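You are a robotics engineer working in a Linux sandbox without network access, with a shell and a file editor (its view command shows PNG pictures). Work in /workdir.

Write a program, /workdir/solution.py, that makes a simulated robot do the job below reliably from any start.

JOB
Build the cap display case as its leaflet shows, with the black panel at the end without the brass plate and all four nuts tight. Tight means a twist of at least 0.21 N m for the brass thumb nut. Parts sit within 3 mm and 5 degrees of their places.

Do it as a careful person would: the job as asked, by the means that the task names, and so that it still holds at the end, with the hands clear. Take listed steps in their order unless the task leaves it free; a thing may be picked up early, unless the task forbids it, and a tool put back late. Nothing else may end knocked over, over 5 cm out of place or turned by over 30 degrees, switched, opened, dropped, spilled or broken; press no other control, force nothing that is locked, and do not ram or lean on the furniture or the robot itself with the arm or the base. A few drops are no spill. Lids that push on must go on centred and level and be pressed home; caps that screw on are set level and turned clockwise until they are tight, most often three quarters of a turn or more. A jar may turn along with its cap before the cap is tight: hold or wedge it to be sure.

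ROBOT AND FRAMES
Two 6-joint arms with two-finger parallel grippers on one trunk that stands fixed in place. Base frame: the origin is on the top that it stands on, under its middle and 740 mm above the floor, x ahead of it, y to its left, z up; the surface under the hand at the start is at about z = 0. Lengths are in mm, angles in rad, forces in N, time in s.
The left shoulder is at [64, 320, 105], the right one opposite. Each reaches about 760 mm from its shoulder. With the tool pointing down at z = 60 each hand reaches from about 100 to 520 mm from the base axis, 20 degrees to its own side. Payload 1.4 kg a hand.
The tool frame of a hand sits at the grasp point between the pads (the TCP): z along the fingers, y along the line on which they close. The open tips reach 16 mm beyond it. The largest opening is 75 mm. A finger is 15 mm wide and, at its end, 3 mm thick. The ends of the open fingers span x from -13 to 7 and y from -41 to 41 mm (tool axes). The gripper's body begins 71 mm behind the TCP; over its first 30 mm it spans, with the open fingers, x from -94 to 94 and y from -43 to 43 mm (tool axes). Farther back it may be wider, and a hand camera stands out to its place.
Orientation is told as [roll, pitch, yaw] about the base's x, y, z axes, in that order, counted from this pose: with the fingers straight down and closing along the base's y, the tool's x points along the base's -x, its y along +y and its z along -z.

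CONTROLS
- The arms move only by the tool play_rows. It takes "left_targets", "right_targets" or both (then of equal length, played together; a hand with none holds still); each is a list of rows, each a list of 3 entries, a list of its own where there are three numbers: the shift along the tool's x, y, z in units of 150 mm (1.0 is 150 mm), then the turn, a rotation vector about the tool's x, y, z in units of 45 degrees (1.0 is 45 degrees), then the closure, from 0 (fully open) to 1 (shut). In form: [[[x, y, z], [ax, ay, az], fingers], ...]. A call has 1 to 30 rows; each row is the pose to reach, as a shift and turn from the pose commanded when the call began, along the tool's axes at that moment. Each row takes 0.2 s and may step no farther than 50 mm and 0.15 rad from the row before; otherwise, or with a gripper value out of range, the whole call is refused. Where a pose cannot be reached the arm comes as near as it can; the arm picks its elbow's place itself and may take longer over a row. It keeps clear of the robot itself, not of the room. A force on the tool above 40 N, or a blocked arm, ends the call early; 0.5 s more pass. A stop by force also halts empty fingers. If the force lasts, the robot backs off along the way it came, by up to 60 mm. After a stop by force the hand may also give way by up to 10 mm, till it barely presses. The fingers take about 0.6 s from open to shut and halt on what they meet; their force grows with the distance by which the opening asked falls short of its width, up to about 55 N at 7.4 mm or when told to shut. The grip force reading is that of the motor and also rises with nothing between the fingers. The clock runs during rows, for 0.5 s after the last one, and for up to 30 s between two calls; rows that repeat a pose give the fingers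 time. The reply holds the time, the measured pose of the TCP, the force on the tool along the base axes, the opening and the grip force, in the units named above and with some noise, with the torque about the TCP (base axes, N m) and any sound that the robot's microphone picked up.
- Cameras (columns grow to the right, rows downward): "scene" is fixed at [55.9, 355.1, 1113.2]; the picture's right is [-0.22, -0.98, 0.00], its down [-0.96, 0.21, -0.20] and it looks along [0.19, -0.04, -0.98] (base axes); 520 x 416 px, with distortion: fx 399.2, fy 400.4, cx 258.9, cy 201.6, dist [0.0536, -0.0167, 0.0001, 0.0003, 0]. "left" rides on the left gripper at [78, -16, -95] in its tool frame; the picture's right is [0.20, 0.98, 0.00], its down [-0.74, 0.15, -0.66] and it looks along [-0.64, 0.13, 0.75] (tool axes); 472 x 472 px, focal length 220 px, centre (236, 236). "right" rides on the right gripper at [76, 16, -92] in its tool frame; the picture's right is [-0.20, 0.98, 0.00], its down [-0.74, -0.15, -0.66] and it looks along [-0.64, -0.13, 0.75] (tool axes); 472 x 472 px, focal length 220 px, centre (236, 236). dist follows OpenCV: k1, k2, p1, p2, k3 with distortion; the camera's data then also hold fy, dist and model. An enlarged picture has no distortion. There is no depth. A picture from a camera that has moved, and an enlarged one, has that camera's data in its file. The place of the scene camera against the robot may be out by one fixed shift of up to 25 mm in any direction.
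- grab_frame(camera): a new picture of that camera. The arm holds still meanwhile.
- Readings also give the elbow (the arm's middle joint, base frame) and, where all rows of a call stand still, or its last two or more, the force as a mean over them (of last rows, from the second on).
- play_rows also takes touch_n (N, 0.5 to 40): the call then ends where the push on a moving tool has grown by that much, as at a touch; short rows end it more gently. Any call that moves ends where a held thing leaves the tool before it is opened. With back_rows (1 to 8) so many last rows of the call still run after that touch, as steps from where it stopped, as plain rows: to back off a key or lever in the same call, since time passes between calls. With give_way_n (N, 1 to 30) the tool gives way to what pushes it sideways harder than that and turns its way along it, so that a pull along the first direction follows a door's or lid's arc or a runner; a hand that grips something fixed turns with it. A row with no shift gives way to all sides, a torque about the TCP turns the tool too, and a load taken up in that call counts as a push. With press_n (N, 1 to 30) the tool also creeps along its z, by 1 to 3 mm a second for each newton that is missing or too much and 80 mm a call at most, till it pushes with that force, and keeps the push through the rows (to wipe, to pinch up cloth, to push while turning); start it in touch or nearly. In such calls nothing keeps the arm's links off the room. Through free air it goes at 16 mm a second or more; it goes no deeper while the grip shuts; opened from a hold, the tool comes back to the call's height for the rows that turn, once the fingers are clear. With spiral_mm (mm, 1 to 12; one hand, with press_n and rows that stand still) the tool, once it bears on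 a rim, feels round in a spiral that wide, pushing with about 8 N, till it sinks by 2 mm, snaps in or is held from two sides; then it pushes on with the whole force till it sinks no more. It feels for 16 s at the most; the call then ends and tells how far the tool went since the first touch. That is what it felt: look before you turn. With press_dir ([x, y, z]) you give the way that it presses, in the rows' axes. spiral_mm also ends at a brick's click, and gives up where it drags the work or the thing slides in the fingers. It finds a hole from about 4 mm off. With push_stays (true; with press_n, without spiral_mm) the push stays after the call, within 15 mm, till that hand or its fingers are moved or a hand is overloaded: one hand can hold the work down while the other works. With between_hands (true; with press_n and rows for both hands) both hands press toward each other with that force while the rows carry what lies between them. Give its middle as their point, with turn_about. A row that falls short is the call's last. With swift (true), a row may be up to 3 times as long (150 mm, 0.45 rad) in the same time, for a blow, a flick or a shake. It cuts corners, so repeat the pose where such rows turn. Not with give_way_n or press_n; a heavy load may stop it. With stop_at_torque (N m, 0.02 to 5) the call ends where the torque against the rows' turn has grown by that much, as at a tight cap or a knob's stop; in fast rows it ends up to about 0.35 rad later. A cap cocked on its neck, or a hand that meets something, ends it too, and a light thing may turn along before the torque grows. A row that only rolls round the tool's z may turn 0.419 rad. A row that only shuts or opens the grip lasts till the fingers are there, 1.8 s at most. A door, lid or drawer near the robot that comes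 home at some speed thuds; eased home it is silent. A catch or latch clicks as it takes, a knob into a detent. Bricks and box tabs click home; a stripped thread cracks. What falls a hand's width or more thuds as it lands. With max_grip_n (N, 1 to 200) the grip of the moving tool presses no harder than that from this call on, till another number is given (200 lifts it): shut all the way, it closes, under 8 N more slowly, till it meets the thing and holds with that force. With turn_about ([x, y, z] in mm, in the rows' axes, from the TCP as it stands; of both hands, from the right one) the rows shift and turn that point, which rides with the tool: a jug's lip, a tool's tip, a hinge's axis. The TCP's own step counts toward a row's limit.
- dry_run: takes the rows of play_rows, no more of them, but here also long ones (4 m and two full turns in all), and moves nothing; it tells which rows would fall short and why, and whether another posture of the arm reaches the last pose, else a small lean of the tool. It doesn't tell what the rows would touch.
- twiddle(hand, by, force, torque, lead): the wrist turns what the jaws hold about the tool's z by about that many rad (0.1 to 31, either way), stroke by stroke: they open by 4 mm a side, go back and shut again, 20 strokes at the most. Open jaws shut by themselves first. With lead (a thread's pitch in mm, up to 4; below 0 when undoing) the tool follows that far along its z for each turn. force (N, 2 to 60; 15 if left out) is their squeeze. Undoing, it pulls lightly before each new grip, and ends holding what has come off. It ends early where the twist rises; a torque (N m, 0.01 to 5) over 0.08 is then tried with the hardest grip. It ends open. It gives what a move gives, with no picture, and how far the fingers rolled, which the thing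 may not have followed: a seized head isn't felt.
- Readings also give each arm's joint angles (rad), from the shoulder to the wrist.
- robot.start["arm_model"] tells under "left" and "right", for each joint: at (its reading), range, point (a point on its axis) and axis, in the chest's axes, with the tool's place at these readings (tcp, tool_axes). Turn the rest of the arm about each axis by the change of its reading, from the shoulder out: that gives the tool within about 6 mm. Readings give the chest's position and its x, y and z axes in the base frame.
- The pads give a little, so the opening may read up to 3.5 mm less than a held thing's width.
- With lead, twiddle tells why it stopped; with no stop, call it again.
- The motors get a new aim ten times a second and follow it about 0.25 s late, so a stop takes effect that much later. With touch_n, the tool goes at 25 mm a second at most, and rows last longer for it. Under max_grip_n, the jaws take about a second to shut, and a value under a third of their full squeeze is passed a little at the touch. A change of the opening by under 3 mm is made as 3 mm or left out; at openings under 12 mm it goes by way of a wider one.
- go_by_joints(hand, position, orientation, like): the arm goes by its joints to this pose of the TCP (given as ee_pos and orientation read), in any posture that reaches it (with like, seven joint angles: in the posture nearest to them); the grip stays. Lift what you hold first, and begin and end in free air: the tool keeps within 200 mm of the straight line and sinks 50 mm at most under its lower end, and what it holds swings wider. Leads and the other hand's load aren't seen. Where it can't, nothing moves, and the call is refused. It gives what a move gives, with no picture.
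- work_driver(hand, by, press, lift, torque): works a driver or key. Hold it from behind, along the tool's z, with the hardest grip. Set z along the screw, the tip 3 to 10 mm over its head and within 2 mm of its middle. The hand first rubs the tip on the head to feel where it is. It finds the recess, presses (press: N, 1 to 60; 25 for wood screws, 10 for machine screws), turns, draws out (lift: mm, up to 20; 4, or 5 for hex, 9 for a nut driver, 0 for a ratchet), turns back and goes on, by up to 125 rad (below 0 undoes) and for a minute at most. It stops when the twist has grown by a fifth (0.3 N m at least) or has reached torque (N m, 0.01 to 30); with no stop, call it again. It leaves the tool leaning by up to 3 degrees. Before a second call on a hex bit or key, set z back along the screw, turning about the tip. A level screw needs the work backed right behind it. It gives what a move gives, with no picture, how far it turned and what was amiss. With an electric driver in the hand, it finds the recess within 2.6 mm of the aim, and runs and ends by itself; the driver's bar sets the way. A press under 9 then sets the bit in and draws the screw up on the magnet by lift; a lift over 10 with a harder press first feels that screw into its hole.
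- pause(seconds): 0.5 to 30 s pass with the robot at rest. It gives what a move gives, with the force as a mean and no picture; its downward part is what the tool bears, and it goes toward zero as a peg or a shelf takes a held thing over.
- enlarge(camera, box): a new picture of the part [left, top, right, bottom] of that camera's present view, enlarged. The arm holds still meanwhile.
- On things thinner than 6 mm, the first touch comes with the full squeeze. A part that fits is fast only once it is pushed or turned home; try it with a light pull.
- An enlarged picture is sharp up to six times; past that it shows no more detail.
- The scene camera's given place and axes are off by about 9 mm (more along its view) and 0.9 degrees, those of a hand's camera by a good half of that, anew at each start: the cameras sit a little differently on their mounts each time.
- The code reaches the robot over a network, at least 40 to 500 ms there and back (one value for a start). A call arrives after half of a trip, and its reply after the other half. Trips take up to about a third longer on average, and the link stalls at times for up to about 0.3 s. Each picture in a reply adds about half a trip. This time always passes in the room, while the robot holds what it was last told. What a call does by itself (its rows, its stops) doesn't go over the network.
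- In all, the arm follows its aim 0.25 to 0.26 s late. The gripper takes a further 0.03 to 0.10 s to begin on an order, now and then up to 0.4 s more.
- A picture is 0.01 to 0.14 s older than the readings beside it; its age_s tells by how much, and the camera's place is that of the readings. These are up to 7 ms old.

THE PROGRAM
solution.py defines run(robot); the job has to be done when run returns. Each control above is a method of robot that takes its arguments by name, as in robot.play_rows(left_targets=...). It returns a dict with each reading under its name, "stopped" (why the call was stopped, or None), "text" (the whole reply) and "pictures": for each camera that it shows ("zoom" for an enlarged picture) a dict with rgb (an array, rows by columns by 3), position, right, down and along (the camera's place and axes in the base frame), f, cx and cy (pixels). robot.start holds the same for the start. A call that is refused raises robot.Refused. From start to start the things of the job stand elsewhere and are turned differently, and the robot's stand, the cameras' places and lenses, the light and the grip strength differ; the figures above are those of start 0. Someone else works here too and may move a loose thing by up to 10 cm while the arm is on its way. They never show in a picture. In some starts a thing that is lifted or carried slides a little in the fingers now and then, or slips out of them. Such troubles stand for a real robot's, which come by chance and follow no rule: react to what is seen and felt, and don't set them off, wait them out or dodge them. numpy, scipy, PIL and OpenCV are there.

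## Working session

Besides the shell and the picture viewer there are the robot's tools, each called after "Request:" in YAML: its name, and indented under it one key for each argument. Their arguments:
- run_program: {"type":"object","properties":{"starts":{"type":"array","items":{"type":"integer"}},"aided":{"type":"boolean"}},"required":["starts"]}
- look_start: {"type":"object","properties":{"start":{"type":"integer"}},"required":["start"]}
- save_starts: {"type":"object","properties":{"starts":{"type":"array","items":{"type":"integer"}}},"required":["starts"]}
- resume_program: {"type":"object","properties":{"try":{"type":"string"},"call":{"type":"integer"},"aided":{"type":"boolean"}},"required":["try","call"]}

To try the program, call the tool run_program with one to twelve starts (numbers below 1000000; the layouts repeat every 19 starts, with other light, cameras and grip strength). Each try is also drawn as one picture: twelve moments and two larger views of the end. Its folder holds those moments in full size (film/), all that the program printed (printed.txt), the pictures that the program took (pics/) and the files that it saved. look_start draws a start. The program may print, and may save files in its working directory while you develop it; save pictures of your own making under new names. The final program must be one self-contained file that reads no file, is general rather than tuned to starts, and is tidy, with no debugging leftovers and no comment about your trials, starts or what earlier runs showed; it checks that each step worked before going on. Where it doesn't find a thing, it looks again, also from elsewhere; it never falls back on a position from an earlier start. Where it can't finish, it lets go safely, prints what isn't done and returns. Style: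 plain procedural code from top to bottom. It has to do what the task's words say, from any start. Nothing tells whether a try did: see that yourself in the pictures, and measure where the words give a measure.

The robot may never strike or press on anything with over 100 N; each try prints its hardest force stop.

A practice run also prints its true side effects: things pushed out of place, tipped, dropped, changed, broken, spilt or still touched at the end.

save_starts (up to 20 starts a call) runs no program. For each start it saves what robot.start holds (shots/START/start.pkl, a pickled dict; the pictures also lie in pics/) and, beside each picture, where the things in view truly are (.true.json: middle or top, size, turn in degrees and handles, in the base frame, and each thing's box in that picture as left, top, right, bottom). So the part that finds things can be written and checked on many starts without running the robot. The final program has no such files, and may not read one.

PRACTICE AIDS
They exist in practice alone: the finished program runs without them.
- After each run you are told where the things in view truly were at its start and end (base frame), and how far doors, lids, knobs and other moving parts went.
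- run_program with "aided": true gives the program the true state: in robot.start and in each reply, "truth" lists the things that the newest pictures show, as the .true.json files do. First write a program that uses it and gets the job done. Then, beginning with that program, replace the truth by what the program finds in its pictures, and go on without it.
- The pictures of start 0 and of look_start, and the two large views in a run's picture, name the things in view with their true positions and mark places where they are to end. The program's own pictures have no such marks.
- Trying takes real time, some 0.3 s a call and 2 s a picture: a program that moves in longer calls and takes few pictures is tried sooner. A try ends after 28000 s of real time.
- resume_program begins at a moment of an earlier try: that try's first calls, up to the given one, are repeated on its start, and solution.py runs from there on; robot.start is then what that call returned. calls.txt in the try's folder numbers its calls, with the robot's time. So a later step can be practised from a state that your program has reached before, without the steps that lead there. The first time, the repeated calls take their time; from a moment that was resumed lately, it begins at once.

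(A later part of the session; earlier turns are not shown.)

```bash
cd /workdir && cat src/p3.py src/p4.py
```

```text
# ---------------------------------------------------------------- pictures and edges

def project(picture, points):
    """Array coordinates of points that are given in the camera's frame."""
    depth = np.maximum(points[..., 2:], 1.0)
    return picture['f'] * points[..., :2] / depth + [picture['cx'] - 0.5, picture['cy'] - 0.5]


def hand_shadow(arm, picture):
    """Marks the pixels of the whole picture that the hand itself covers."""
    mask = np.zeros(picture['rgb'].shape[:2], np.uint8)
    for part in hand_parts(arm['hand'], arm['width'])[:2]:
        spots = project(picture, apply(inv(arm['lens'] @ nudge(arm['fault'][12:])), part))
        cv2.fillConvexPoly(mask, cv2.convexHull(spots.astype(np.int32)), 1)
    mask[340:, 40:-40] = 1
    return cv2.dilate(mask, np.ones((9, 9) if arm['fault'].any() else (27, 27))) > 0


def new_shot(arm, pictures):
    take_reading(arm, camera_pose(pictures[0]) @ inv(arm['lens']))
    return dict(pictures=pictures, q=arm['q'], eye=lens_at(arm, arm['q']), hidden=hand_shadow(arm, pictures[0]))


def shoot(arm, close_ups=()):
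    """Takes a picture, and an enlarged one round each set of points in close_ups."""
    robot, hand = arm['robot'], arm['hand']
    whole = robot.grab_frame(camera=hand)['pictures'][hand]
    shot = new_shot(arm, [whole])
    size = whole['rgb'].shape[0]
    for points in close_ups:
        seen = apply(inv(shot['eye']), points)
        spots = np.clip(project(whole, seen), 0, size)
        half = int(np.clip(np.ptp(spots, axis=0).max() / 2 + 12, size / 10, size / 3))
        u, v = np.clip((spots.min(0) + spots.max(0)) / 2, half, size - half).astype(int).tolist()
        if in_sight(shot, seen).any():
            box = [u - half, v - half, u + half, v + half]
            shot['pictures'].append(robot.enlarge(camera=hand, box=box)['pictures']['zoom'])
    return shot


def in_sight(shot, seen, picture=None):
    """Which points, given in the camera's frame, lie in the picture and are not behind the hand."""
    picture, last = picture or shot['pictures'][0], np.array(shot['hidden'].shape[::-1]) - 1
    spots = project(picture, seen)
    u, v = np.moveaxis(np.clip(project(shot['pictures'][0], seen), 0, last).astype(int), -1, 0)
    return (seen[..., 2] > 20) & ((spots > 3) & (spots < last - 3)).all(-1) & ~shot['hidden'][v, u]


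def chain(points, closed=True):
    points = np.array(points, float)
    return list(zip(points, np.roll(points, -1, 0)))[:None if closed else -1]


def rectangle(half_x, half_y, z, middle=(0, 0)):
    return chain([(middle[0] + x * half_x, middle[1] + y * half_y, z) for x, y in ((1, 1), (-1, 1), (-1, -1), (1, -1))])


def dots(lines, gap):
    """Points along the lines, with the lines' directions."""
    points, ways = [np.zeros((0, 3))], [np.zeros((0, 3))]
    for start, end in lines:
        count = int(np.clip(norm(end - start) / gap, 2, 40))
        points.append(start + np.linspace(0.5, count - 0.5, count)[:, None] / count * (end - start))
        ways.append(np.tile(end - start, (count, 1)))
    return np.vstack(points), np.vstack(ways)


def shape(lines=(), gap=3.0, turned=(), solids=()):
    """A thing's edges: straight lines; bodies turned about z, as (x, y, outline of radius and height,
    whether its creases show); and boxes (lowest and highest corner) that hide what is behind them."""
    return dict(straight=dots(lines, gap), turned=list(turned), solids=np.array(solids, float).reshape(-1, 2, 3))


def turned_edges(x, y, outline, creases, eye):
    """The rims and the silhouette of a turned body, seen from eye."""
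    outline, eye = np.array(outline, float), eye - [x, y, 0]
    far, bearing = norm(eye[:2]), np.arctan2(eye[1], eye[0])
    radius, z = outline[:-1].T
    rise, spread = np.diff(outline[:, 1]), np.diff(outline[:, 0])
    limit = np.clip((radius + spread * (eye[2] - z) / np.maximum(rise, 1e-6)) / far, -1, 1)
    facing = np.arccos(limit)
    lines, points, ways = [], [], []
    for k in np.flatnonzero((abs(limit) < 1) & (rise > 2)):
        for angle in (bearing - facing[k], bearing + facing[k]):
            lines.append([np.array([x + r * np.cos(angle), y + r * np.sin(angle), h]) for r, h in outline[k:k + 2]])
    for k in range(1, len(facing)):
        r, h = outline[k]
        angles = np.linspace(-np.pi, np.pi, int(np.clip(4 * r, 16, 120)), endpoint=False) + 0.01
        below, above = abs(angles) < facing[k - 1], abs(angles) < facing[k]
        angles = bearing + angles[(below | above) if creases else (below ^ above)]
        points.append(np.c_[x + r * np.cos(angles), y + r * np.sin(angles), np.full(len(angles), h)])
        ways.append(np.c_[-np.sin(angles), np.cos(angles), 0 * angles])
    sides = dots(lines, min(radius.max() / 3, 3.0))
    return np.vstack(points + [sides[0]]), np.vstack(ways + [sides[1]])


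def visible_edges(model, eye):
    parts = [model['straight']] + [turned_edges(*body, eye) for body in model['turned']]
    points, ways = (np.vstack(part) for part in zip(*parts))
    rays = (eye - points)[:, None, None]
    cuts = (model['solids'] + [[0.3], [-0.3]] - points[:, None, None]) / np.where(abs(rays) < 1e-9, 1e-9, rays)
    enter, leave = cuts.min(2).max(2), cuts.max(2).min(2)
    free = ~((enter < leave) & (leave > 0) & (enter < 1)).any(1)
    return points[free], ways[free]


def find_edges(picture, seen, ways, reach):
    """Looks across each expected edge, reach pixels far.  Gives the planes through the camera in which
    the edges were found, scaled to pixels, and how clearly each was found (0 to 1)."""
    spots = project(picture, seen)
    along = ways[:, :2] - seen[:, :2] / seen[:, 2:] * ways[:, 2:]
    along /= norm(along)[:, None] + 1e-9
    across = np.c_[-along[:, 1], along[:, 0]]
    steps = np.arange(-np.ceil(reach.max()) - 2, np.ceil(reach.max()) + 2.1, 0.5)
    image, profile = picture['rgb'].astype(np.float32), 0
    for k in (-1.5, -0.5, 0.5, 1.5):
        grid = (spots[:, None] + steps[:, None] * across[:, None] + k * along[:, None]).astype(np.float32)
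        profile = profile + cv2.remap(image, grid, None, cv2.INTER_LINEAR, borderMode=cv2.BORDER_REPLICATE)
    profile /= profile.mean((1, 2), keepdims=True) / 2 + 2 * image.mean() + 20
    slope = ndimage.gaussian_filter1d(profile, 1.4, axis=1, order=1, mode='nearest')
    contrast = norm(slope @ np.array([[2 / 3, 6, 0], [2 / 3, -6, 4], [2 / 3, 0, -4]], np.float32))
    inner = contrast[:, 1:-1]
    peaks = (inner >= contrast[:, :-2]) & (inner > contrast[:, 2:]) & (abs(steps[1:-1]) < reach[:, None] + 0.5)
    score = peaks * np.minimum(inner, 0.15) * np.exp(-0.7 * (steps[1:-1] / reach[:, None]) ** 2)
    best, each = score.argmax(1) + 1, np.arange(len(seen))
    before, top, after = (contrast[each, best + k] for k in (-1, 0, 1))
    offset = steps[best] + np.clip(0.25 * (before - after) / np.minimum(before - 2 * top + after, -1e-9), -0.25, 0.25)
    found = seen[:, :2] / seen[:, 2:] * picture['f'] + offset[:, None] * across
    planes = np.c_[across * picture['f'], -(across * found).sum(1)]
    return planes, np.clip((top - 0.02) / 0.04, 0, 1) * (score.max(1) > 0)


def match_edges(shots, model, T, reach):
    """For each edge point of the model at T: the point, its plane in the world, mm per pixel, clearness."""
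    rows = [np.zeros((0, 9))]
    for shot in shots:
        to_camera = inv(shot['eye']) @ T
        points, ways = visible_edges(model, inv(to_camera)[:3, 3])
        seen = apply(to_camera, points)
        for picture in shot['pictures']:
            grain = np.maximum(seen[:, 2], 1) / picture['f']
            use = in_sight(shot, seen, picture) & (reach / grain < (90 if picture is shot['pictures'][0] else 45))
            if use.any():
                planes, clear = find_edges(picture, seen[use], ways[use] @ to_camera[:3, :3].T,
                                           np.maximum(reach / grain[use], 2.0))
                normals = planes @ shot['eye'][:3, :3].T / picture['f']
                rows.append(np.c_[points[use], normals, normals @ shot['eye'][:3, 3], grain[use], clear])
    return np.vstack(rows)


def fit(shots, model, guess, doubt, reaches, start=None):
    """Fits a thing's pose to its edges.  doubt is how far the guess may be out (turns and shifts in the
    thing's frame).  Gives the pose, the share of edge points that agree and the information matrix."""
    T, prior = guess if start is None else start, np.diag(1 / np.square(doubt))
    for reach in reaches:
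        rows = match_edges(shots, model, T, reach)
        points, normals, (level, grain, clear) = rows[:, :3], rows[:, 3:6], rows[:, 6:].T
        noise = np.hypot(0.45 * grain, 0.2 if len(shots) == 1 else 0.45)
        for width in (reach / 2, reach / 4, reach / 6, reach / 6):
            miss = (apply(T, points) * normals).sum(1) - level
            local = normals @ T[:3, :3]
            slopes = np.c_[np.cross(points, local), local]
            scale = np.maximum(noise, width)
            weight = 0.15 * clear / (scale ** 2 + miss ** 2)
            information = slopes.T @ (slopes * weight[:, None])
            pull = slopes.T @ (weight * miss) + prior @ six_of(inv(guess) @ T)
            T = T @ nudge(-np.linalg.solve(information + prior, pull))
    agree = (clear * (abs(miss) < 1.6 * noise)).sum() / (len(miss) + 10)
    return T, agree, information


def best_fit(shots, kind, guess, doubt, reaches):
    """The best of the fits that start from each of the kind's changes in turn, and its agreement."""
    T, agree, _ = fit(shots, kind['shape'], guess, doubt, reaches)
    for changes in kind['changes']:
        fits = [fit(shots, kind['shape'], guess, doubt, reaches[-4:], T @ change)[:2] for change in changes]
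        other, share = max(fits, key=lambda result: result[1])
        if share > agree + 0.02:
            T, agree = other, share
    return T, agree


def top_view(shots, tint, places):
    """A colour measure at a grid of places, averaged over the shots, and where it is known."""
    total, weights = 0, 1e-12
    for shot in shots:
        picture, seen = shot['pictures'][0], apply(inv(shot['eye']), places)
        image = np.log(cv2.GaussianBlur(picture['rgb'].astype(np.float32), (0, 0), 0.7) + 4) @ np.float32(tint)
        weight = in_sight(shot, seen) * np.maximum(shot['eye'][2, 3] - places[..., 2], 0) / norm(seen) ** 2
        total = total + weight * cv2.remap(image, project(picture, seen).astype(np.float32), None, cv2.INTER_LINEAR)
        weights = weights + weight
    return total / weights, weights > 1e-9


def likely_places(shots, kind, area, count):
    """The level poses where the kind's pattern shows best.  An area is x from, x to, y from, y to,
    the yaw that is most likely, and how much higher than at first the thing would stand there."""
    step, half, (yaw, level) = kind['step'], int(kind['size'] / kind['step']), area[4:]
    xs, ys = (np.arange(low - half * step, high + half * step + step, step) for low, high in (area[:2], area[2:4]))
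    places = np.dstack(np.broadcast_arrays(xs[:, None], ys, kind['height'] + level))
    view, known = top_view(shots, kind['tint'], places)
    if not known.any():
        return []
    view = np.float32(np.clip(view - np.median(view[known]), *kind['span']) * known)
    u, v = np.mgrid[-half:half + 1, -half:half + 1] * step
    scores = []
    for turn in yaw + kind['turns']:
        kernels = kind['pattern'](u * np.cos(turn) + v * np.sin(turn), v * np.cos(turn) - u * np.sin(turn))
        scores.append(np.min([cv2.matchTemplate(view, np.float32(k), cv2.TM_CCORR) for k in kernels], 0))
    best, turns, found = np.max(scores, 0), np.argmax(scores, 0), []
    i, j = np.indices(best.shape)
    while len(found) < count and best.max() > kind['least']:
        a, b = np.unravel_index(best.argmax(), best.shape)
        found.append(flat(xs[a + half], ys[b + half], yaw + kind['turns'][turns[a, b]], kind['rests'] + level))
        best[np.hypot(i - a, j - b) * step < kind['apart']] = -9
    return found


# ---------------------------------------------------------------- the kit

PLINTH_TOP, POST_TOP, ROD_TOP, PEG_OFFSET = 24.0, 144.0, 158.0, 35.0
POST_HEIGHT, PANEL_HEIGHT, LID_THICK, NUT_HEIGHT, THREAD_TURNS = 128.0, 119.0, 3.2, 14.0, 6.3
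NUT_SEAT = POST_TOP + LID_THICK
RODS = [(146.0, -98.0), (146.0, 98.0), (-146.0, -98.0), (-146.0, 98.0)]


def plinth_shape():
    lines = rectangle(164, 116, PLINTH_TOP) + rectangle(164, 116, 2.5)
    for rod in RODS:
        lines += rectangle(11.5, 11.5, PLINTH_TOP, rod)
    rods = [(*rod, [(2.6, 30), (2.6, 144), (2.9, 146), (2.9, 155)], False) for rod in RODS]
    return shape(lines, 4.0, rods, [[(-164, -116, -5), (164, 116, PLINTH_TOP)]])


def post_shape(gap):
    """The frame of a post, as of a panel, is at the middle of its top."""
    side = np.array([(11, -11, 0), (11, -2.3, 0), (6, -2.3, 0), (6, 2.3, 0), (11, 2.3, 0)])
    top = np.vstack([side @ rz(k * np.pi / 2).T for k in range(4)])
    outer, drop = top[abs(top).max(1) > 10], np.array([0, 0, POST_HEIGHT])
    lines = chain(top) + [(p, p - drop) for p in outer]
    lines += [(a - drop, b - drop) for a, b in chain(outer) if norm(a - b) > 6]
    return shape(lines, gap, [(0, 0, [(4.5, 0), (3.5, 0), (0, 0)], True)], [[(-11, -11, -POST_HEIGHT), (11, 11, 0)]])


def joined(base, part, place):
    """A shape with the straight edges and the boxes of another added at place."""
    (points, ways), (more_points, more_ways) = base['straight'], part['straight']
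    return dict(base, straight=(np.vstack([points, more_points + place]), np.vstack([ways, more_ways])),
                solids=np.vstack([base['solids'], part['solids'] + place]))


def frame_shape():
    """The dark border of the lid."""
    bars = [[(x - 4.7, -114, 0), (x + 4.7, 114, LID_THICK)] for x in (-157.1, 157.1)]
    bars += [[(-161.8, y - 4.7, 0), (161.8, y + 4.7, LID_THICK)] for y in (-109.3, 109.3)]
    return shape(rectangle(161.8, 114, LID_THICK) + rectangle(152.3, 104.5, LID_THICK), 4.0, solids=bars)


def panel_shape(length):
    lines = rectangle(length / 2, 1.55, 0) + rectangle(length / 2, 1.55, -PANEL_HEIGHT)
    lines += [(p, p - [0, 0, PANEL_HEIGHT]) for p in corners((-length / 2, length / 2), (-1.55, 1.55), (0,))]
    return shape(lines, 3.0, solids=[[(-length / 2, -1.55, -PANEL_HEIGHT), (length / 2, 1.55, 0)]])


def block_shape():
    dome = [(0, 0), (66.2, 0)] + [(66.2 * np.cos(a), 8 + 56.4 * np.sin(a)) for a in np.linspace(0, 1.35, 14)]
    return shape(turned=[(0, 0, dome, False), (0, 0, [(10.1, 66), (10.1, 81.6), (0, 81.6)], True)])


def lid_shape():
    lines = rectangle(161.8, 114, LID_THICK) + rectangle(161.8, 114, 0.2) + rectangle(152.3, 104.5, LID_THICK)
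    knob = (0, 0, [(0, 19), (13.3, 19), (13.3, 27.5), (0, 27.5)], False)
    return shape(lines, 4.0, [knob], [[(-161.8, -114, -3), (161.8, 114, LID_THICK)]])


def nut_shape():
    return shape(turned=[(0, 0, [(0, 3.9), (13.7, 3.9), (13.7, NUT_HEIGHT), (3.1, NUT_HEIGHT), (0, NUT_HEIGHT)], True)])


def even(zone):
    return zone / max(zone.sum(), 1)


def ring(x, y, inner, outer):
    return even((np.hypot(x, y) >= inner) & (np.hypot(x, y) < outer))


def band(x, y, half_x, half_y, inner, outer):
    beyond = np.maximum(abs(x) - half_x, abs(y) - half_y)
    return even((beyond >= inner) & (beyond < outer))


def plinth_pattern(x, y):
    return [band(x, y, 164, 116, -25, 0) - band(x, y, 164, 116, 0, 25)]


def lid_pattern(x, y):
    return [band(x, y, 162, 114, -9, 0) - (band(x, y, 162, 114, 2, 10) + band(x, y, 162, 114, -20, -11)) / 2]


def nut_pattern(x, y):
    return [ring(x, y, 0, 13) - ring(x, y, 17, 26)]


def block_pattern(x, y):
    return [ring(x, y, 0, 60) - 0.4 * ring(x, y, 70, 95)]


def post_pattern(x, y):
    top = even((np.maximum(abs(x), abs(y)) < 10.5) & (np.minimum(abs(x), abs(y)) > 3.3))
    return [top - 0.6 * ring(x, y, 0, 3.2) - 0.4 * band(x, y, 0, 0, 12, 17)]


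def panel_pattern(length):
    def pattern(x, y):
        line, beside = abs(y) < 1.6, (abs(y) > 3.5) & (abs(y) < 8)

        def stripe(start, end):
            part = (x > start) & (x < end)
            return even(line & part) - even(beside & part)
        end = length / 2
        return [stripe(0, end) / 2 + stripe(end - 25, end) / 2 - stripe(end, end + 20) * 0.7,
                stripe(-end, 0) / 2 + stripe(-end, 25 - end) / 2 - stripe(-end - 20, -end) * 0.7]
    return pattern


def grasps(spots, tilts, headings):
    """Poses of the tool in a thing's frame, with the middle of the pads at each of the spots."""
    return [pointing(spot, tilt * DEG, heading * DEG) @ shift(*-PADS)
            for spot in spots for tilt in tilts for heading in headings]


def nut_grasp(tilt, heading):
    return pointing((0, 0, 11 + tilt / DEG / 10), tilt, heading) @ shift(*-PADS)


def panel_kind(name, length, dark):
    half = length / 2
    leans = [pose(rx(angle * DEG)) for angle in (-6, -4, -2, 2, 4, 6)]
    shifts = [shift(x, 0, 0) for x in range(-40, 41, 5) if x]
    return dict(name=name, shape=panel_shape(length), box=corners((-half, 0, half), (-2, 2), (-PANEL_HEIGHT, 0)),
                tops=corners(np.linspace(-half, half, 24), (0,), (0,)), dark=dark,
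                pattern=panel_pattern(length), tint=(-2, 0 if dark else 2, 0.7), span=(-1, 1.5), height=127.0,
                size=half + 22, step=1.5, turns=np.arange(-20, 20.1, 1) * DEG, least=0.05, apart=25,
                rests=127.0, levels=(0, 16), border=-50, sure=0.58, lean=(0.06, 0.003), changes=[leans, shifts] * 2,
                width=3.1, opening=24, fold=2, weight=length / 230,
                grasps=grasps(corners((-40, -20, 0, 20, 40), (0,), (-16, -26)), range(24, 57, 4), (0, 180)))


# A kind of part is described by:
#   shape, box, tops       its edges, the corners round it, and its highest points
#   pattern ... apart      how it shows from above (see likely_places)
#   rests, levels, border  its height at first, how much higher it may come to stand, and the y beyond which
#                          the left hand looks for it
#   sure, lean, changes    the agreement that proves a fit, how far it may lean, and further starts for a fit
#   width ... grasps       how it is held, with the order of its symmetry about z
LATTICE = [shift(*step) for step in corners((-2.5, 0, 2.5), (-2.5, 0, 2.5), (0,)) if step.any()]
PLINTH = dict(name='plinth', shape=plinth_shape(), box=corners((-164, 0, 164), (-116, 116), (PLINTH_TOP, 90)),
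              tops=np.array([(*rod, ROD_TOP) for rod in RODS]),
              pattern=plinth_pattern, tint=(1, -1.55, 0.55), span=(-0.15, 0.2), height=15.0,
              size=230, step=4, turns=np.arange(-36, 37, 2) * DEG, least=0.03, apart=50,
              rests=0.0, levels=(0,), border=-50, sure=0.45, lean=(0.002, 0.002), changes=[LATTICE])
LID = dict(name='lid', shape=lid_shape(), box=corners((-162, 0, 162), (-114, 114), (0, 20)),
           tops=corners((-9, 9), (-9, 9), (27.5,)),
           pattern=lid_pattern, tint=(-0.6, -0.4, 0), span=(-0.3, 1), height=3.0,
           size=215, step=3, turns=np.arange(-40, 41, 1.5) * DEG, least=0.1, apart=30,
           rests=0.0, levels=(0, POST_TOP, ROD_TOP), border=200, sure=0.55, lean=(0.002, 0.002), changes=[],
           width=26.6, opening=50, fold=2, weight=5.0, grasps=grasps([(0, 0, 22)], range(0, 46, 5), range(0, 360, 15)))
NUT = dict(name='nut', shape=nut_shape(), box=corners((-14, 14), (-14, 14), (0, NUT_HEIGHT)),
           tops=corners((-9, 9), (-9, 9), (NUT_HEIGHT,)),
           pattern=nut_pattern, tint=(0, 1, -1), span=(-0.1, 0.8), height=9.0,
           size=28, step=2, turns=np.zeros(1), least=0.15, apart=24,
           rests=0.0, levels=(0, NUT_SEAT, PLINTH_TOP), border=200, sure=0.6, lean=(0.002, 0.002),
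           changes=[[up(3), up(6)]], width=27.2, opening=42, fold=24, weight=0.6,
           grasps=[nut_grasp(tilt * DEG, heading * DEG) for tilt in range(0, 41, 5) for heading in range(0, 360, 15)])
BLOCK = dict(name='cap block', shape=block_shape(), box=corners((-66, 66), (-66, 66), (0, 82)),
             tops=np.vstack([corners((-7, 7), (-7, 7), (82,)), corners((-35, 35), (-35, 35), (46,))]),
             pattern=block_pattern, tint=(1, -0.2, -0.8), span=(-0.3, 0.8), height=28.0,
             size=98, step=4, turns=np.zeros(1), least=0.02, apart=40,
             rests=0.0, levels=(0, PLINTH_TOP), border=-50, sure=0.46, lean=(0.002, 0.002), changes=[],
             width=20.2, opening=44, fold=24, weight=1.5,
             grasps=grasps([(0, 0, 78)], range(10, 61, 5), range(0, 360, 15)))
POST = dict(name='post', shape=post_shape(0.7), box=corners((-11, 11), (-11, 11), (-POST_HEIGHT, 0)),
            tops=corners((-11, 0, 11), (-11, 0, 11), (0,)),
            pattern=post_pattern, tint=(0, 0, 1), span=(-1.5, 1), height=140.0,
            size=25, step=1.25, turns=np.arange(-45, 45, 7.5) * DEG, least=0.15, apart=25,
            rests=140.0, levels=(0, -12, 12), border=-50, sure=0.48, lean=(0.01, 0.01), changes=[],
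            width=22.0, opening=42, fold=4, weight=0.8,
            grasps=grasps([(0, 0, -20), (0, 0, -32), (0, 0, -44)], range(24, 57, 3), range(0, 360, 90)))
SHORT = panel_kind('short panel', 182.0, False)
BLACK = panel_kind('black panel', 182.0, True)
LONG = panel_kind('long panel', 278.0, False)
```

```bash
cd /workdir && cat src/p5.py src/p6.py src/p7.py src/dev.py
```

```text
# ---------------------------------------------------------------- calibrating

def plinth_outline(shot, guess):
    """A picture that shows nothing but the plinth's red-brown patch, and the edges that bound it."""
    picture, eye = shot['pictures'][0], inv(guess)[:3, 3]
    redness = np.log(cv2.GaussianBlur(picture['rgb'].astype(np.float32), (0, 0), 1.6) + 4) @ np.float32(PLINTH['tint'])
    inside = apply(guess, corners(np.linspace(-150, 150, 21), np.linspace(-105, 105, 15), (PLINTH_TOP,)))
    u, v = project(picture, inside[in_sight(shot, inside)]).astype(int).T
    grey = np.full(redness.shape, 20.0)
    if len(u):
        red = redness > np.percentile(redness[v, u], 75) - 0.095
        patches = ndimage.label(ndimage.binary_opening(red & ~shot['hidden'], np.ones((5, 5))))[0]
        chosen = 1 + np.bincount(patches[v, u], minlength=2)[1:].argmax()
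        grey += 100 * ndimage.binary_fill_holes(patches == chosen)
    lines = [(a, b) if np.cross(b - a, eye - a)[2] > 0 else (a * [1, 1, 0.1], b * [1, 1, 0.1])
             for a, b in rectangle(164, 116, PLINTH_TOP)]
    return [dict(picture, rgb=np.dstack([grey] * 3))], shape(lines, 5.0)


def sighting(shot, guess, reach):
    """The plinth's pose in the camera's frame from one shot: its inverse, the matrix that weighs a miss
    against it, and the share of edge points that agree."""
    pictures, model = plinth_outline(shot, guess) if reach > 8 else (shot['pictures'], PLINTH['shape'])
    view = dict(shot, eye=np.eye(4), pictures=pictures)
    T, agree, information = fit([view], model, guess, [0.1] * 3 + [30] * 3, (reach, reach * 0.6))
    lever = np.block([[np.eye(3), np.zeros((3, 3))], [np.cross(np.eye(3), inv(T)[:3, 3]), np.eye(3)]])
    wobble = lever @ np.diag([1e-6] * 3 + [0.16] * 3) @ lever.T * (reach / 2) ** 2
    spread = np.linalg.inv(information + np.diag([1.0] * 3 + [1e-5] * 3)) + wobble
    return inv(T), np.linalg.inv(np.linalg.cholesky((spread + spread.T) / 2)), agree


def calibrate(arm, shots, case):
    """Finds the errors of the arm's stand, joints and camera mount from pictures of the plinth.
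    Gives the plinth's pose as this arm sees it, or None where the pictures don't agree with each other."""
    values = np.zeros(21)
    doubt = np.r_[0.02, 0.02, 1e-5, 1e-3, 1e-3, 8, 1e-5, [0.04] * 5, [0.01] * 3, 5, 5, 9, 100, 100, 0.2]

    def plinth_seen(x, shot):
        return inv(lens_at(arm, shot['q'], x[:18])) @ case @ flat(*x[18:])

    def misses(x):
        return np.concatenate([root @ six_of(back @ plinth_seen(x, shot)) for shot, (back, root, _) in zip(shots, sightings)])

    for reach in (80, 60, 45, 30, 20, 14, 9, 7, 5, 3.5, 2, 2):
        sightings = [sighting(shot, plinth_seen(values, shot), reach) for shot in shots]
        miss = misses(values)
        slopes = np.array([misses(values + 1e-3 * change) - miss for change in np.diag(doubt)]).T / 1e-3
        weight, step = np.ones(len(miss)), None
        for _ in range(8):
            step = -np.linalg.solve(slopes.T * weight @ slopes + np.eye(21), slopes.T @ (weight * miss) + values / doubt)
            weight = 1 / (1 + ((miss + slopes @ step) / 2) ** 2)
        values = values + step * doubt
    DEV['cal'] = (np.median([s[2] for s in sightings]), np.median(abs(misses(values))))
    if np.median([agree for _, _, agree in sightings]) < 0.7 or np.median(abs(misses(values))) > 1.2:
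        return None
    arm['fault'] = values[:18]
    return case @ flat(*values[18:])


# ---------------------------------------------------------------- finding things

OTHER = {'left': 'right', 'right': 'left'}
PARKED = {'left': 1.2, 'right': -0.55}


def lookouts(arm):
    """Postures high over the table from which the hand's camera can look, and the world as seen from each."""
    postures, points, side = [], hand_points(arm), SIDE[arm['hand']]
    while len(postures) < 2500:
        reach, bearing, z, tilt, heading, roll = arm['dice'].uniform([130, -1.3, 190, 0.1, -1.0, -1.7],
                                                                     [420, 1.9, 340, 0.87, 1.0, 1.7])
        place = shoulder(arm['hand']) * [1, 1, 0] + rz(side * bearing) @ [reach, 0, z]
        T = pointing(place, tilt, side * bearing + heading, roll)
        hand = apply(T, points)
        inside = hand[:, 2].min() > ABOVE_ALL + 12 and hand[:, 0].max() < 470 and hand[:, 1].min() > -480
        if inside and norm(hand[:, :2]).min() > 110 and leeway(arm, T) > 0.11:
            postures.append(joints_for(arm, T))
    return np.array(postures), np.array([inv(lens_at(arm, q)) for q in postures])


def viewpoints(arm, points, count, favour):
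    """Postures that differ much from each other and together show the points, in a short order."""
    postures, eyes = arm['lookouts']
    seen = np.einsum('nij,pj->npi', eyes[:, :3, :3], points) + eyes[:, None, :3, 3]
    u, v = np.moveaxis(seen[..., :2] / np.maximum(seen[..., 2:], 1), -1, 0)
    worth = ((abs(u) < 0.97) & (v > -0.97) & (v < -0.08)) / (norm(seen) + 100)
    novelty, luck, chosen = np.ones(len(postures)), favour * arm['dice'].uniform(0.85, 1, len(postures)), []
    for _ in range(count):
        k = (worth.sum(1) * novelty * luck).argmax()
        worth = worth * np.where(worth[k] > 0, 0.6, 1)
        novelty = np.minimum(novelty, norm((postures - postures[k]) * [1.5, 2, 2, 2, 1, 0.6]) / 2)
        chosen.append(postures[k])
    order = [arm['aim']]
    while chosen:
        order.append(chosen.pop(norm(np.array(chosen) - order[-1]).argmin()))
    return order[1:]


def look_round(arm, points, count, close_ups=(), favour=1.0):
    rise(arm)
    shots = []
    for q in viewpoints(arm, points, count, favour):
        travel(arm, q, rest=2)
        shots.append(shoot(arm, close_ups))
    return shots


def portions(kind, T):
    """The parts of a thing that get an enlarged picture each."""
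    box = apply(T, kind['box'])
    return [box[:8], box[4:]] if len(box) > 8 else [box]


def stand_by(arm, T):
    """Brings the empty hand to a pose high over the table, unless it is there."""
    if abs(joints_for(arm, T) - arm['aim']).max() > 1e-6:
        rise(arm)
        travel(arm, joints_for(arm, T))


def park(arm, bearing=None):
    """Puts the hand out of the way, high up and to its own side."""
    bearing = PARKED[arm['hand']] if bearing is None else bearing
    stand_by(arm, pointing(shoulder(arm['hand']) + rz(bearing) @ [230, 0, 165], 0.55, bearing))


def alone(job, hand):
    """Gives an arm, with the other one out of its way."""
    park(job[OTHER[hand]])
    return job[hand]


def looker(job, kind, y):
    return alone(job, 'left' if y > kind['border'] else 'right')


def near(T, distance, level=0.0):
    """The area round a pose."""
    return T[0, 3] - distance, T[0, 3] + distance, T[1, 3] - distance, T[1, 3] + distance, yaw_of(T), level


def overview(job, kind, area):
    """Enlarged pictures from the scene camera that together show the area."""
    park(job['right'])
    park(job['left'], -0.7 if area[2] + area[3] > 700 else None)
    robot, shots, reach = job['left']['robot'], [], kind['size']
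    whole, eye = job['scene picture'], job['scene camera']
    xs, ys = (np.linspace(low - reach, high + reach, int((high - low + 2 * reach) / (220 * kind['step'])) + 2)
              for low, high in (area[:2], area[2:4]))
    for x, y in itertools.product(zip(xs, xs[1:]), zip(ys, ys[1:])):
        spots = project(whole, apply(inv(eye), corners(x, y, (kind['height'] + area[5],))))
        box = np.clip([spots.min(0) - 3, spots.max(0) + 3], 0, whole['rgb'].shape[1::-1]).astype(int)
        if (box[1] - box[0]).min() > 20:
            picture = robot.enlarge(camera='scene', box=box.ravel().tolist())['pictures']['zoom']
            shots.append(dict(pictures=[picture], eye=eye, hidden=np.zeros(picture['rgb'].shape[:2], bool)))
    keep('over_' + kind['name'].split()[0], shots)
    return shots


def candidates(job, kind, areas, count):
    """Places where a thing of this kind may be: first from above, then by a hand's camera from ever more sides."""
    for views, area in itertools.product((0, 8, 14), areas):
        if views:
            log('HAND SEARCH', kind['name'], views, np.array(area))
            spots = corners(np.linspace(*area[:2], 8), np.linspace(*area[2:4], 8), (kind['height'] + area[5],))
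            shots = look_round(looker(job, kind, np.mean(area[2:4])), spots, views)
        else:
            shots = overview(job, kind, area)
        if shots:
            yield from likely_places(shots, kind, area, count)


def brightness(shots, points):
    """The median of the green light at the points, relative to each picture as a whole."""
    values = []
    for shot in shots:
        seen, level = apply(inv(shot['eye']), points), np.median(shot['pictures'][0]['rgb'][..., 1])
        for picture in shot['pictures'][1:]:
            u, v = np.round(project(picture, seen[in_sight(shot, seen, picture)])).astype(int).T
            values += list(picture['rgb'][v, u, 1] / level)
    return np.median(values) if values else np.nan


def locate(arm, kind, guess, height_doubt=0.5):
    """Looks closely at a thing that should be near guess.  Gives its pose, or None."""
    shots = look_round(arm, apply(guess, np.vstack([kind['box'], kind['tops']])), 3, portions(kind, guess))
    reaches = (12, 8, 5, 3, 2, 1.5) if kind['step'] > 2 else (6, 4, 3, 2, 1.5)
    T, agree = best_fit(shots, kind, guess, [*kind['lean'], 0.1, 8, 8, height_doubt], reaches)
    check('locate', kind, T, agree, shots, guess)
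    if 'dark' in kind and kind['dark'] != (brightness(shots, apply(T, kind['tops'])) < 0.68):
        log('bright %.2f' % brightness(shots, apply(T, kind['tops'])))
        return None
    return T if agree > kind['sure'] else None


def search(job, kind, count, home, last, others=(), allowed=lambda T: True):
    """Finds the poses of so many things of a kind, apart from the others: where they were last, else round
    there on whatever they may have come to stand, else in the areas of home."""
    found = []

    def new(T):
        return allowed(T) and all(norm((T - other)[:2, 3]) > kind['apart'] for other in [*others, *found])

    def is_at(guess, height_doubt):
        T = locate(looker(job, kind, guess[1, 3]), kind, guess, height_doubt) if new(guess) else None
        if T is None or not new(T):
            return False
        found.append(T)
        return True

    missing = [T for T in last if not is_at(T, 2)]
    spots = [flat(*T[:2, 3], yaw_of(T), kind['rests'] + level) for T in missing for level in kind['levels']]
    areas = [near(T, 130, level) for T in missing for level in kind['levels']] + home
    guesses = itertools.chain(spots, candidates(job, kind, areas, count + 4))
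    while len(found) < count:
        guess = next(guesses, None)
        if guess is None:
            raise Trouble(f"the {kind['name']} is not to be seen")
        is_at(guess, 2 if last else 0.5)
    return found


# ---------------------------------------------------------------- choosing a grasp

def room(arm, T, tops):
    """How far the hand's camera and carriage stay from things that stand as high as tops."""
    side = SIDE[arm['hand']]
    balls = np.vstack([[(85, -17.5 * side, -103), (55, -8 * side, -120)], corners((-75, -10), (-32, 0, 32), (-75,))])
    gaps = apply(T, balls)[:, None] - tops
    gaps[..., 2] = np.maximum(gaps[..., 2], 0)
    return norm(gaps).min() - 20


def finger_room(T, opening, tops):
    """How far the open fingertips stay from things that stand higher than they are."""
    tips = apply(T, corners((-3,), (-opening / 2 - 2, opening / 2 + 2), (12,)))
    return norm((tips[:, None] - tops[tops[:, 2] > tips[0, 2]])[..., :2]).min(initial=99) - 9


def ease(arm, T, tops, drop):
    """How easily the hand stays at T and rises straight from there; negative where it can't."""
    return min(min(leeway(arm, up(part * drop) @ T) for part in (0, 0.5, 1)), (room(arm, T, tops) - 4) / 80, 0.3)


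def ease_of_taking(arm, kind, T, tops, lift):
    return min(ease(arm, T, tops, lift), finger_room(T, kind['opening'], tops) / 25)


def pivoted(T, angle):
    """The tool turned about the line on which its pads close, toward upright."""
    return T @ shift(*PADS) @ pose(ry(angle)) @ shift(*-PADS)


def ease_of_putting(arm, kind, T, tops, drop):
    """The ease of coming down to T, and the angle by which the hand has to pivot on a post meanwhile."""
    best = ease(arm, T, tops, drop), 0.0
    if kind is POST and best[0] < 0.05:
        for angle in (16 * DEG, 24 * DEG, 32 * DEG):
            both = min(ease(arm, up(drop / 2) @ T, tops, drop / 2), ease(arm, pivoted(T, angle), tops, drop / 2))
            best = max(best, (both - 0.01, angle))
    return best


def choose_grasp(arm, kind, place, seat, tops, lift, drop):
    """The best way to take a thing from place and put it at seat: its ease, the grasp, and the seat turned
    by the thing's symmetry.  The hand rises straight by lift at the one and comes down by drop at the other."""
    best = -9, None, None
    for grasp in kind['grasps']:
        x, y, z = apply(grasp, PADS)
        price = 0.06 * np.arccos(-grasp[2, 2]) + np.hypot(x, y) / 2000 + (z - kind['box'][:, 2].max()) / 800
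        taking = ease_of_taking(arm, kind, place @ grasp, tops, lift) - price
        for k in range(kind['fold'] if taking > best[0] else 0):
            turned = seat @ flat(0, 0, 2 * np.pi * k / kind['fold'])
            putting = ease_of_putting(arm, kind, turned @ grasp, tops, drop)[0] - price
            worth = min(taking, putting) + 0.02 * (max(taking, putting) - 0.3)
            if worth > best[0]:
                best = worth, grasp, turned
    return best


import pickle, os, time
np.set_printoptions(precision=2, suppress=True, linewidth=200)
DEV = dict(calls=0, truth={}, t0=time.time(), settle=[], n=0)
def log(*a):
    with open('out.txt', 'a') as f: print('[%d]' % DEV['calls'], *a, file=f)
class Proxy:
    def __init__(s, r):
        s.r = r; s.start = r.start; s.Refused = r.Refused; s.note(r.start)
        DEV['true0'] = DEV['truth'].get('case plinth', [None])[0]
    def note(s, r):
        new = {}
        for t in r.get('truth') or []: new.setdefault(t['name'], []).append(t)
        DEV['truth'].update(new)
    def __getattr__(s, n):
        f = getattr(s.r, n)
        def g(**k):
            DEV['calls'] += 1
            r = f(**k)
            DEV['last'] = r; s.note(r)
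            if r.get('stopped'): log('STOPPED', n, r['stopped'])
            for key in r:
                if 'out of reach' in key or 'sound' in key or 'heard' in key: log('NOTE', key, r[key])
            return r
        return g
NAMES = {'plinth': 'case plinth', 'plinth with posts': 'case plinth', 'case': 'case plinth', 'lid': 'case lid', 'nut': 'brass thumb nut', 'cap block': 'cap block', 'post': 'slotted post', 'short panel': 'short panel', 'black panel': 'back panel', 'long panel': 'long panel'}
def true_of(kind, T):
    p = DEV.get('true0')
    if not p or 'frame' not in DEV or NAMES[kind['name']] not in DEV['truth']: return ''
    M = DEV['frame'] @ inv(flat(*p['centre'][:2], np.radians(p['yaw'] + 90)))
    c = apply(T, kind['box'].mean(0))
    t = min(DEV['truth'][NAMES[kind['name']]], key=lambda t: norm(apply(M, t['centre']) - c))
    return 'err%s' % (apply(M, t['centre']) - c)[:2].round(0)
def pack(shots):
    return [dict(s, hidden=np.packbits(s['hidden']), pictures=[dict(p, rgb=cv2.imencode('.jpg', p['rgb'], [1, 95])[1]) for p in s['pictures']]) for s in shots]
def keep(tag, shots, **more):
    pickle.dump(dict(shots=pack(shots), **more), open('k%04d_%s.pkl' % (DEV['calls'], tag), 'wb'))
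def check(tag, kind, T, agree, shots, guess, **more):
    d = six_of(inv(guess) @ T)
    log(tag, kind['name'], T[:3, 3].round(1), 'd', (d[:3] / DEG).round(1), d[3:].round(1), 'yaw %.1f' % (yaw_of(T) / DEG), 'lean', (T[:2, 2] / DEG).round(1), 'agree %.2f' % agree, true_of(kind, T))
    if kind['name'] == 'plinth': more['shape'] = kind['shape']
    keep(tag + '_' + kind['name'].split()[0], shots, T=T, guess=guess, kind=kind['name'], **more)
def kinds(): return {k['name']: k for k in (PLINTH, LID, NUT, BLOCK, POST, SHORT, BLACK, LONG)}
def checkpoint(job, k):
    class P(pickle.Pickler):
        def persistent_id(s, o):
            if isinstance(o, Proxy): return 'robot'
            if isinstance(o, dict) and 'pattern' in o: return o['name']
    with open('state%d.pkl' % k, 'wb') as f: P(f).dump((job, k, {x: DEV.get(x) for x in ('calls', 'frame', 'true0')}))
    log('CHECKPOINT', k, 'real %.0f s' % (time.time() - DEV['t0']))
def load_state(path, robot=None):
    class U(pickle.Unpickler):
        def persistent_load(s, i): return robot if i == 'robot' else kinds().get(i, PLINTH)
    job, k, dev = U(open(path, 'rb')).load()
    for t in job['things']: t.setdefault('built', False)
    for t in job['things']:
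        if t['built'] and (t['kind'] is POST or t['kind'] is LID):
            place = (inv(job['case']['pose']) @ t['pose'])[:3, 3]
            add_to_case(job, post_shape(2.0) if t['kind'] is POST else frame_shape(), place)
    return job, k, dev
def restore(job, robot):
    if not RESUME: return 0
    old, k, dev = load_state(RESUME, robot)
    job.update(old); DEV.update(dev)
    if 'scene picture' not in job:
        job['scene picture'] = pickle.load(open('/workdir/shots/%s/start.pkl' % RESUME.split('start')[1].split('/')[0], 'rb'))['pictures']['scene']
    if k > 1: job.setdefault('lid pose', the_lid(job)['pose'])
    return k + ('/027_' in RESUME and k > 15)
def finish():
    pickle.dump((DEV['settle'], DEV.get('stiff')), open('settle.pkl', 'wb'))
    print('calls', DEV['calls'], 'real %.0f' % (time.time() - DEV['t0']))
```

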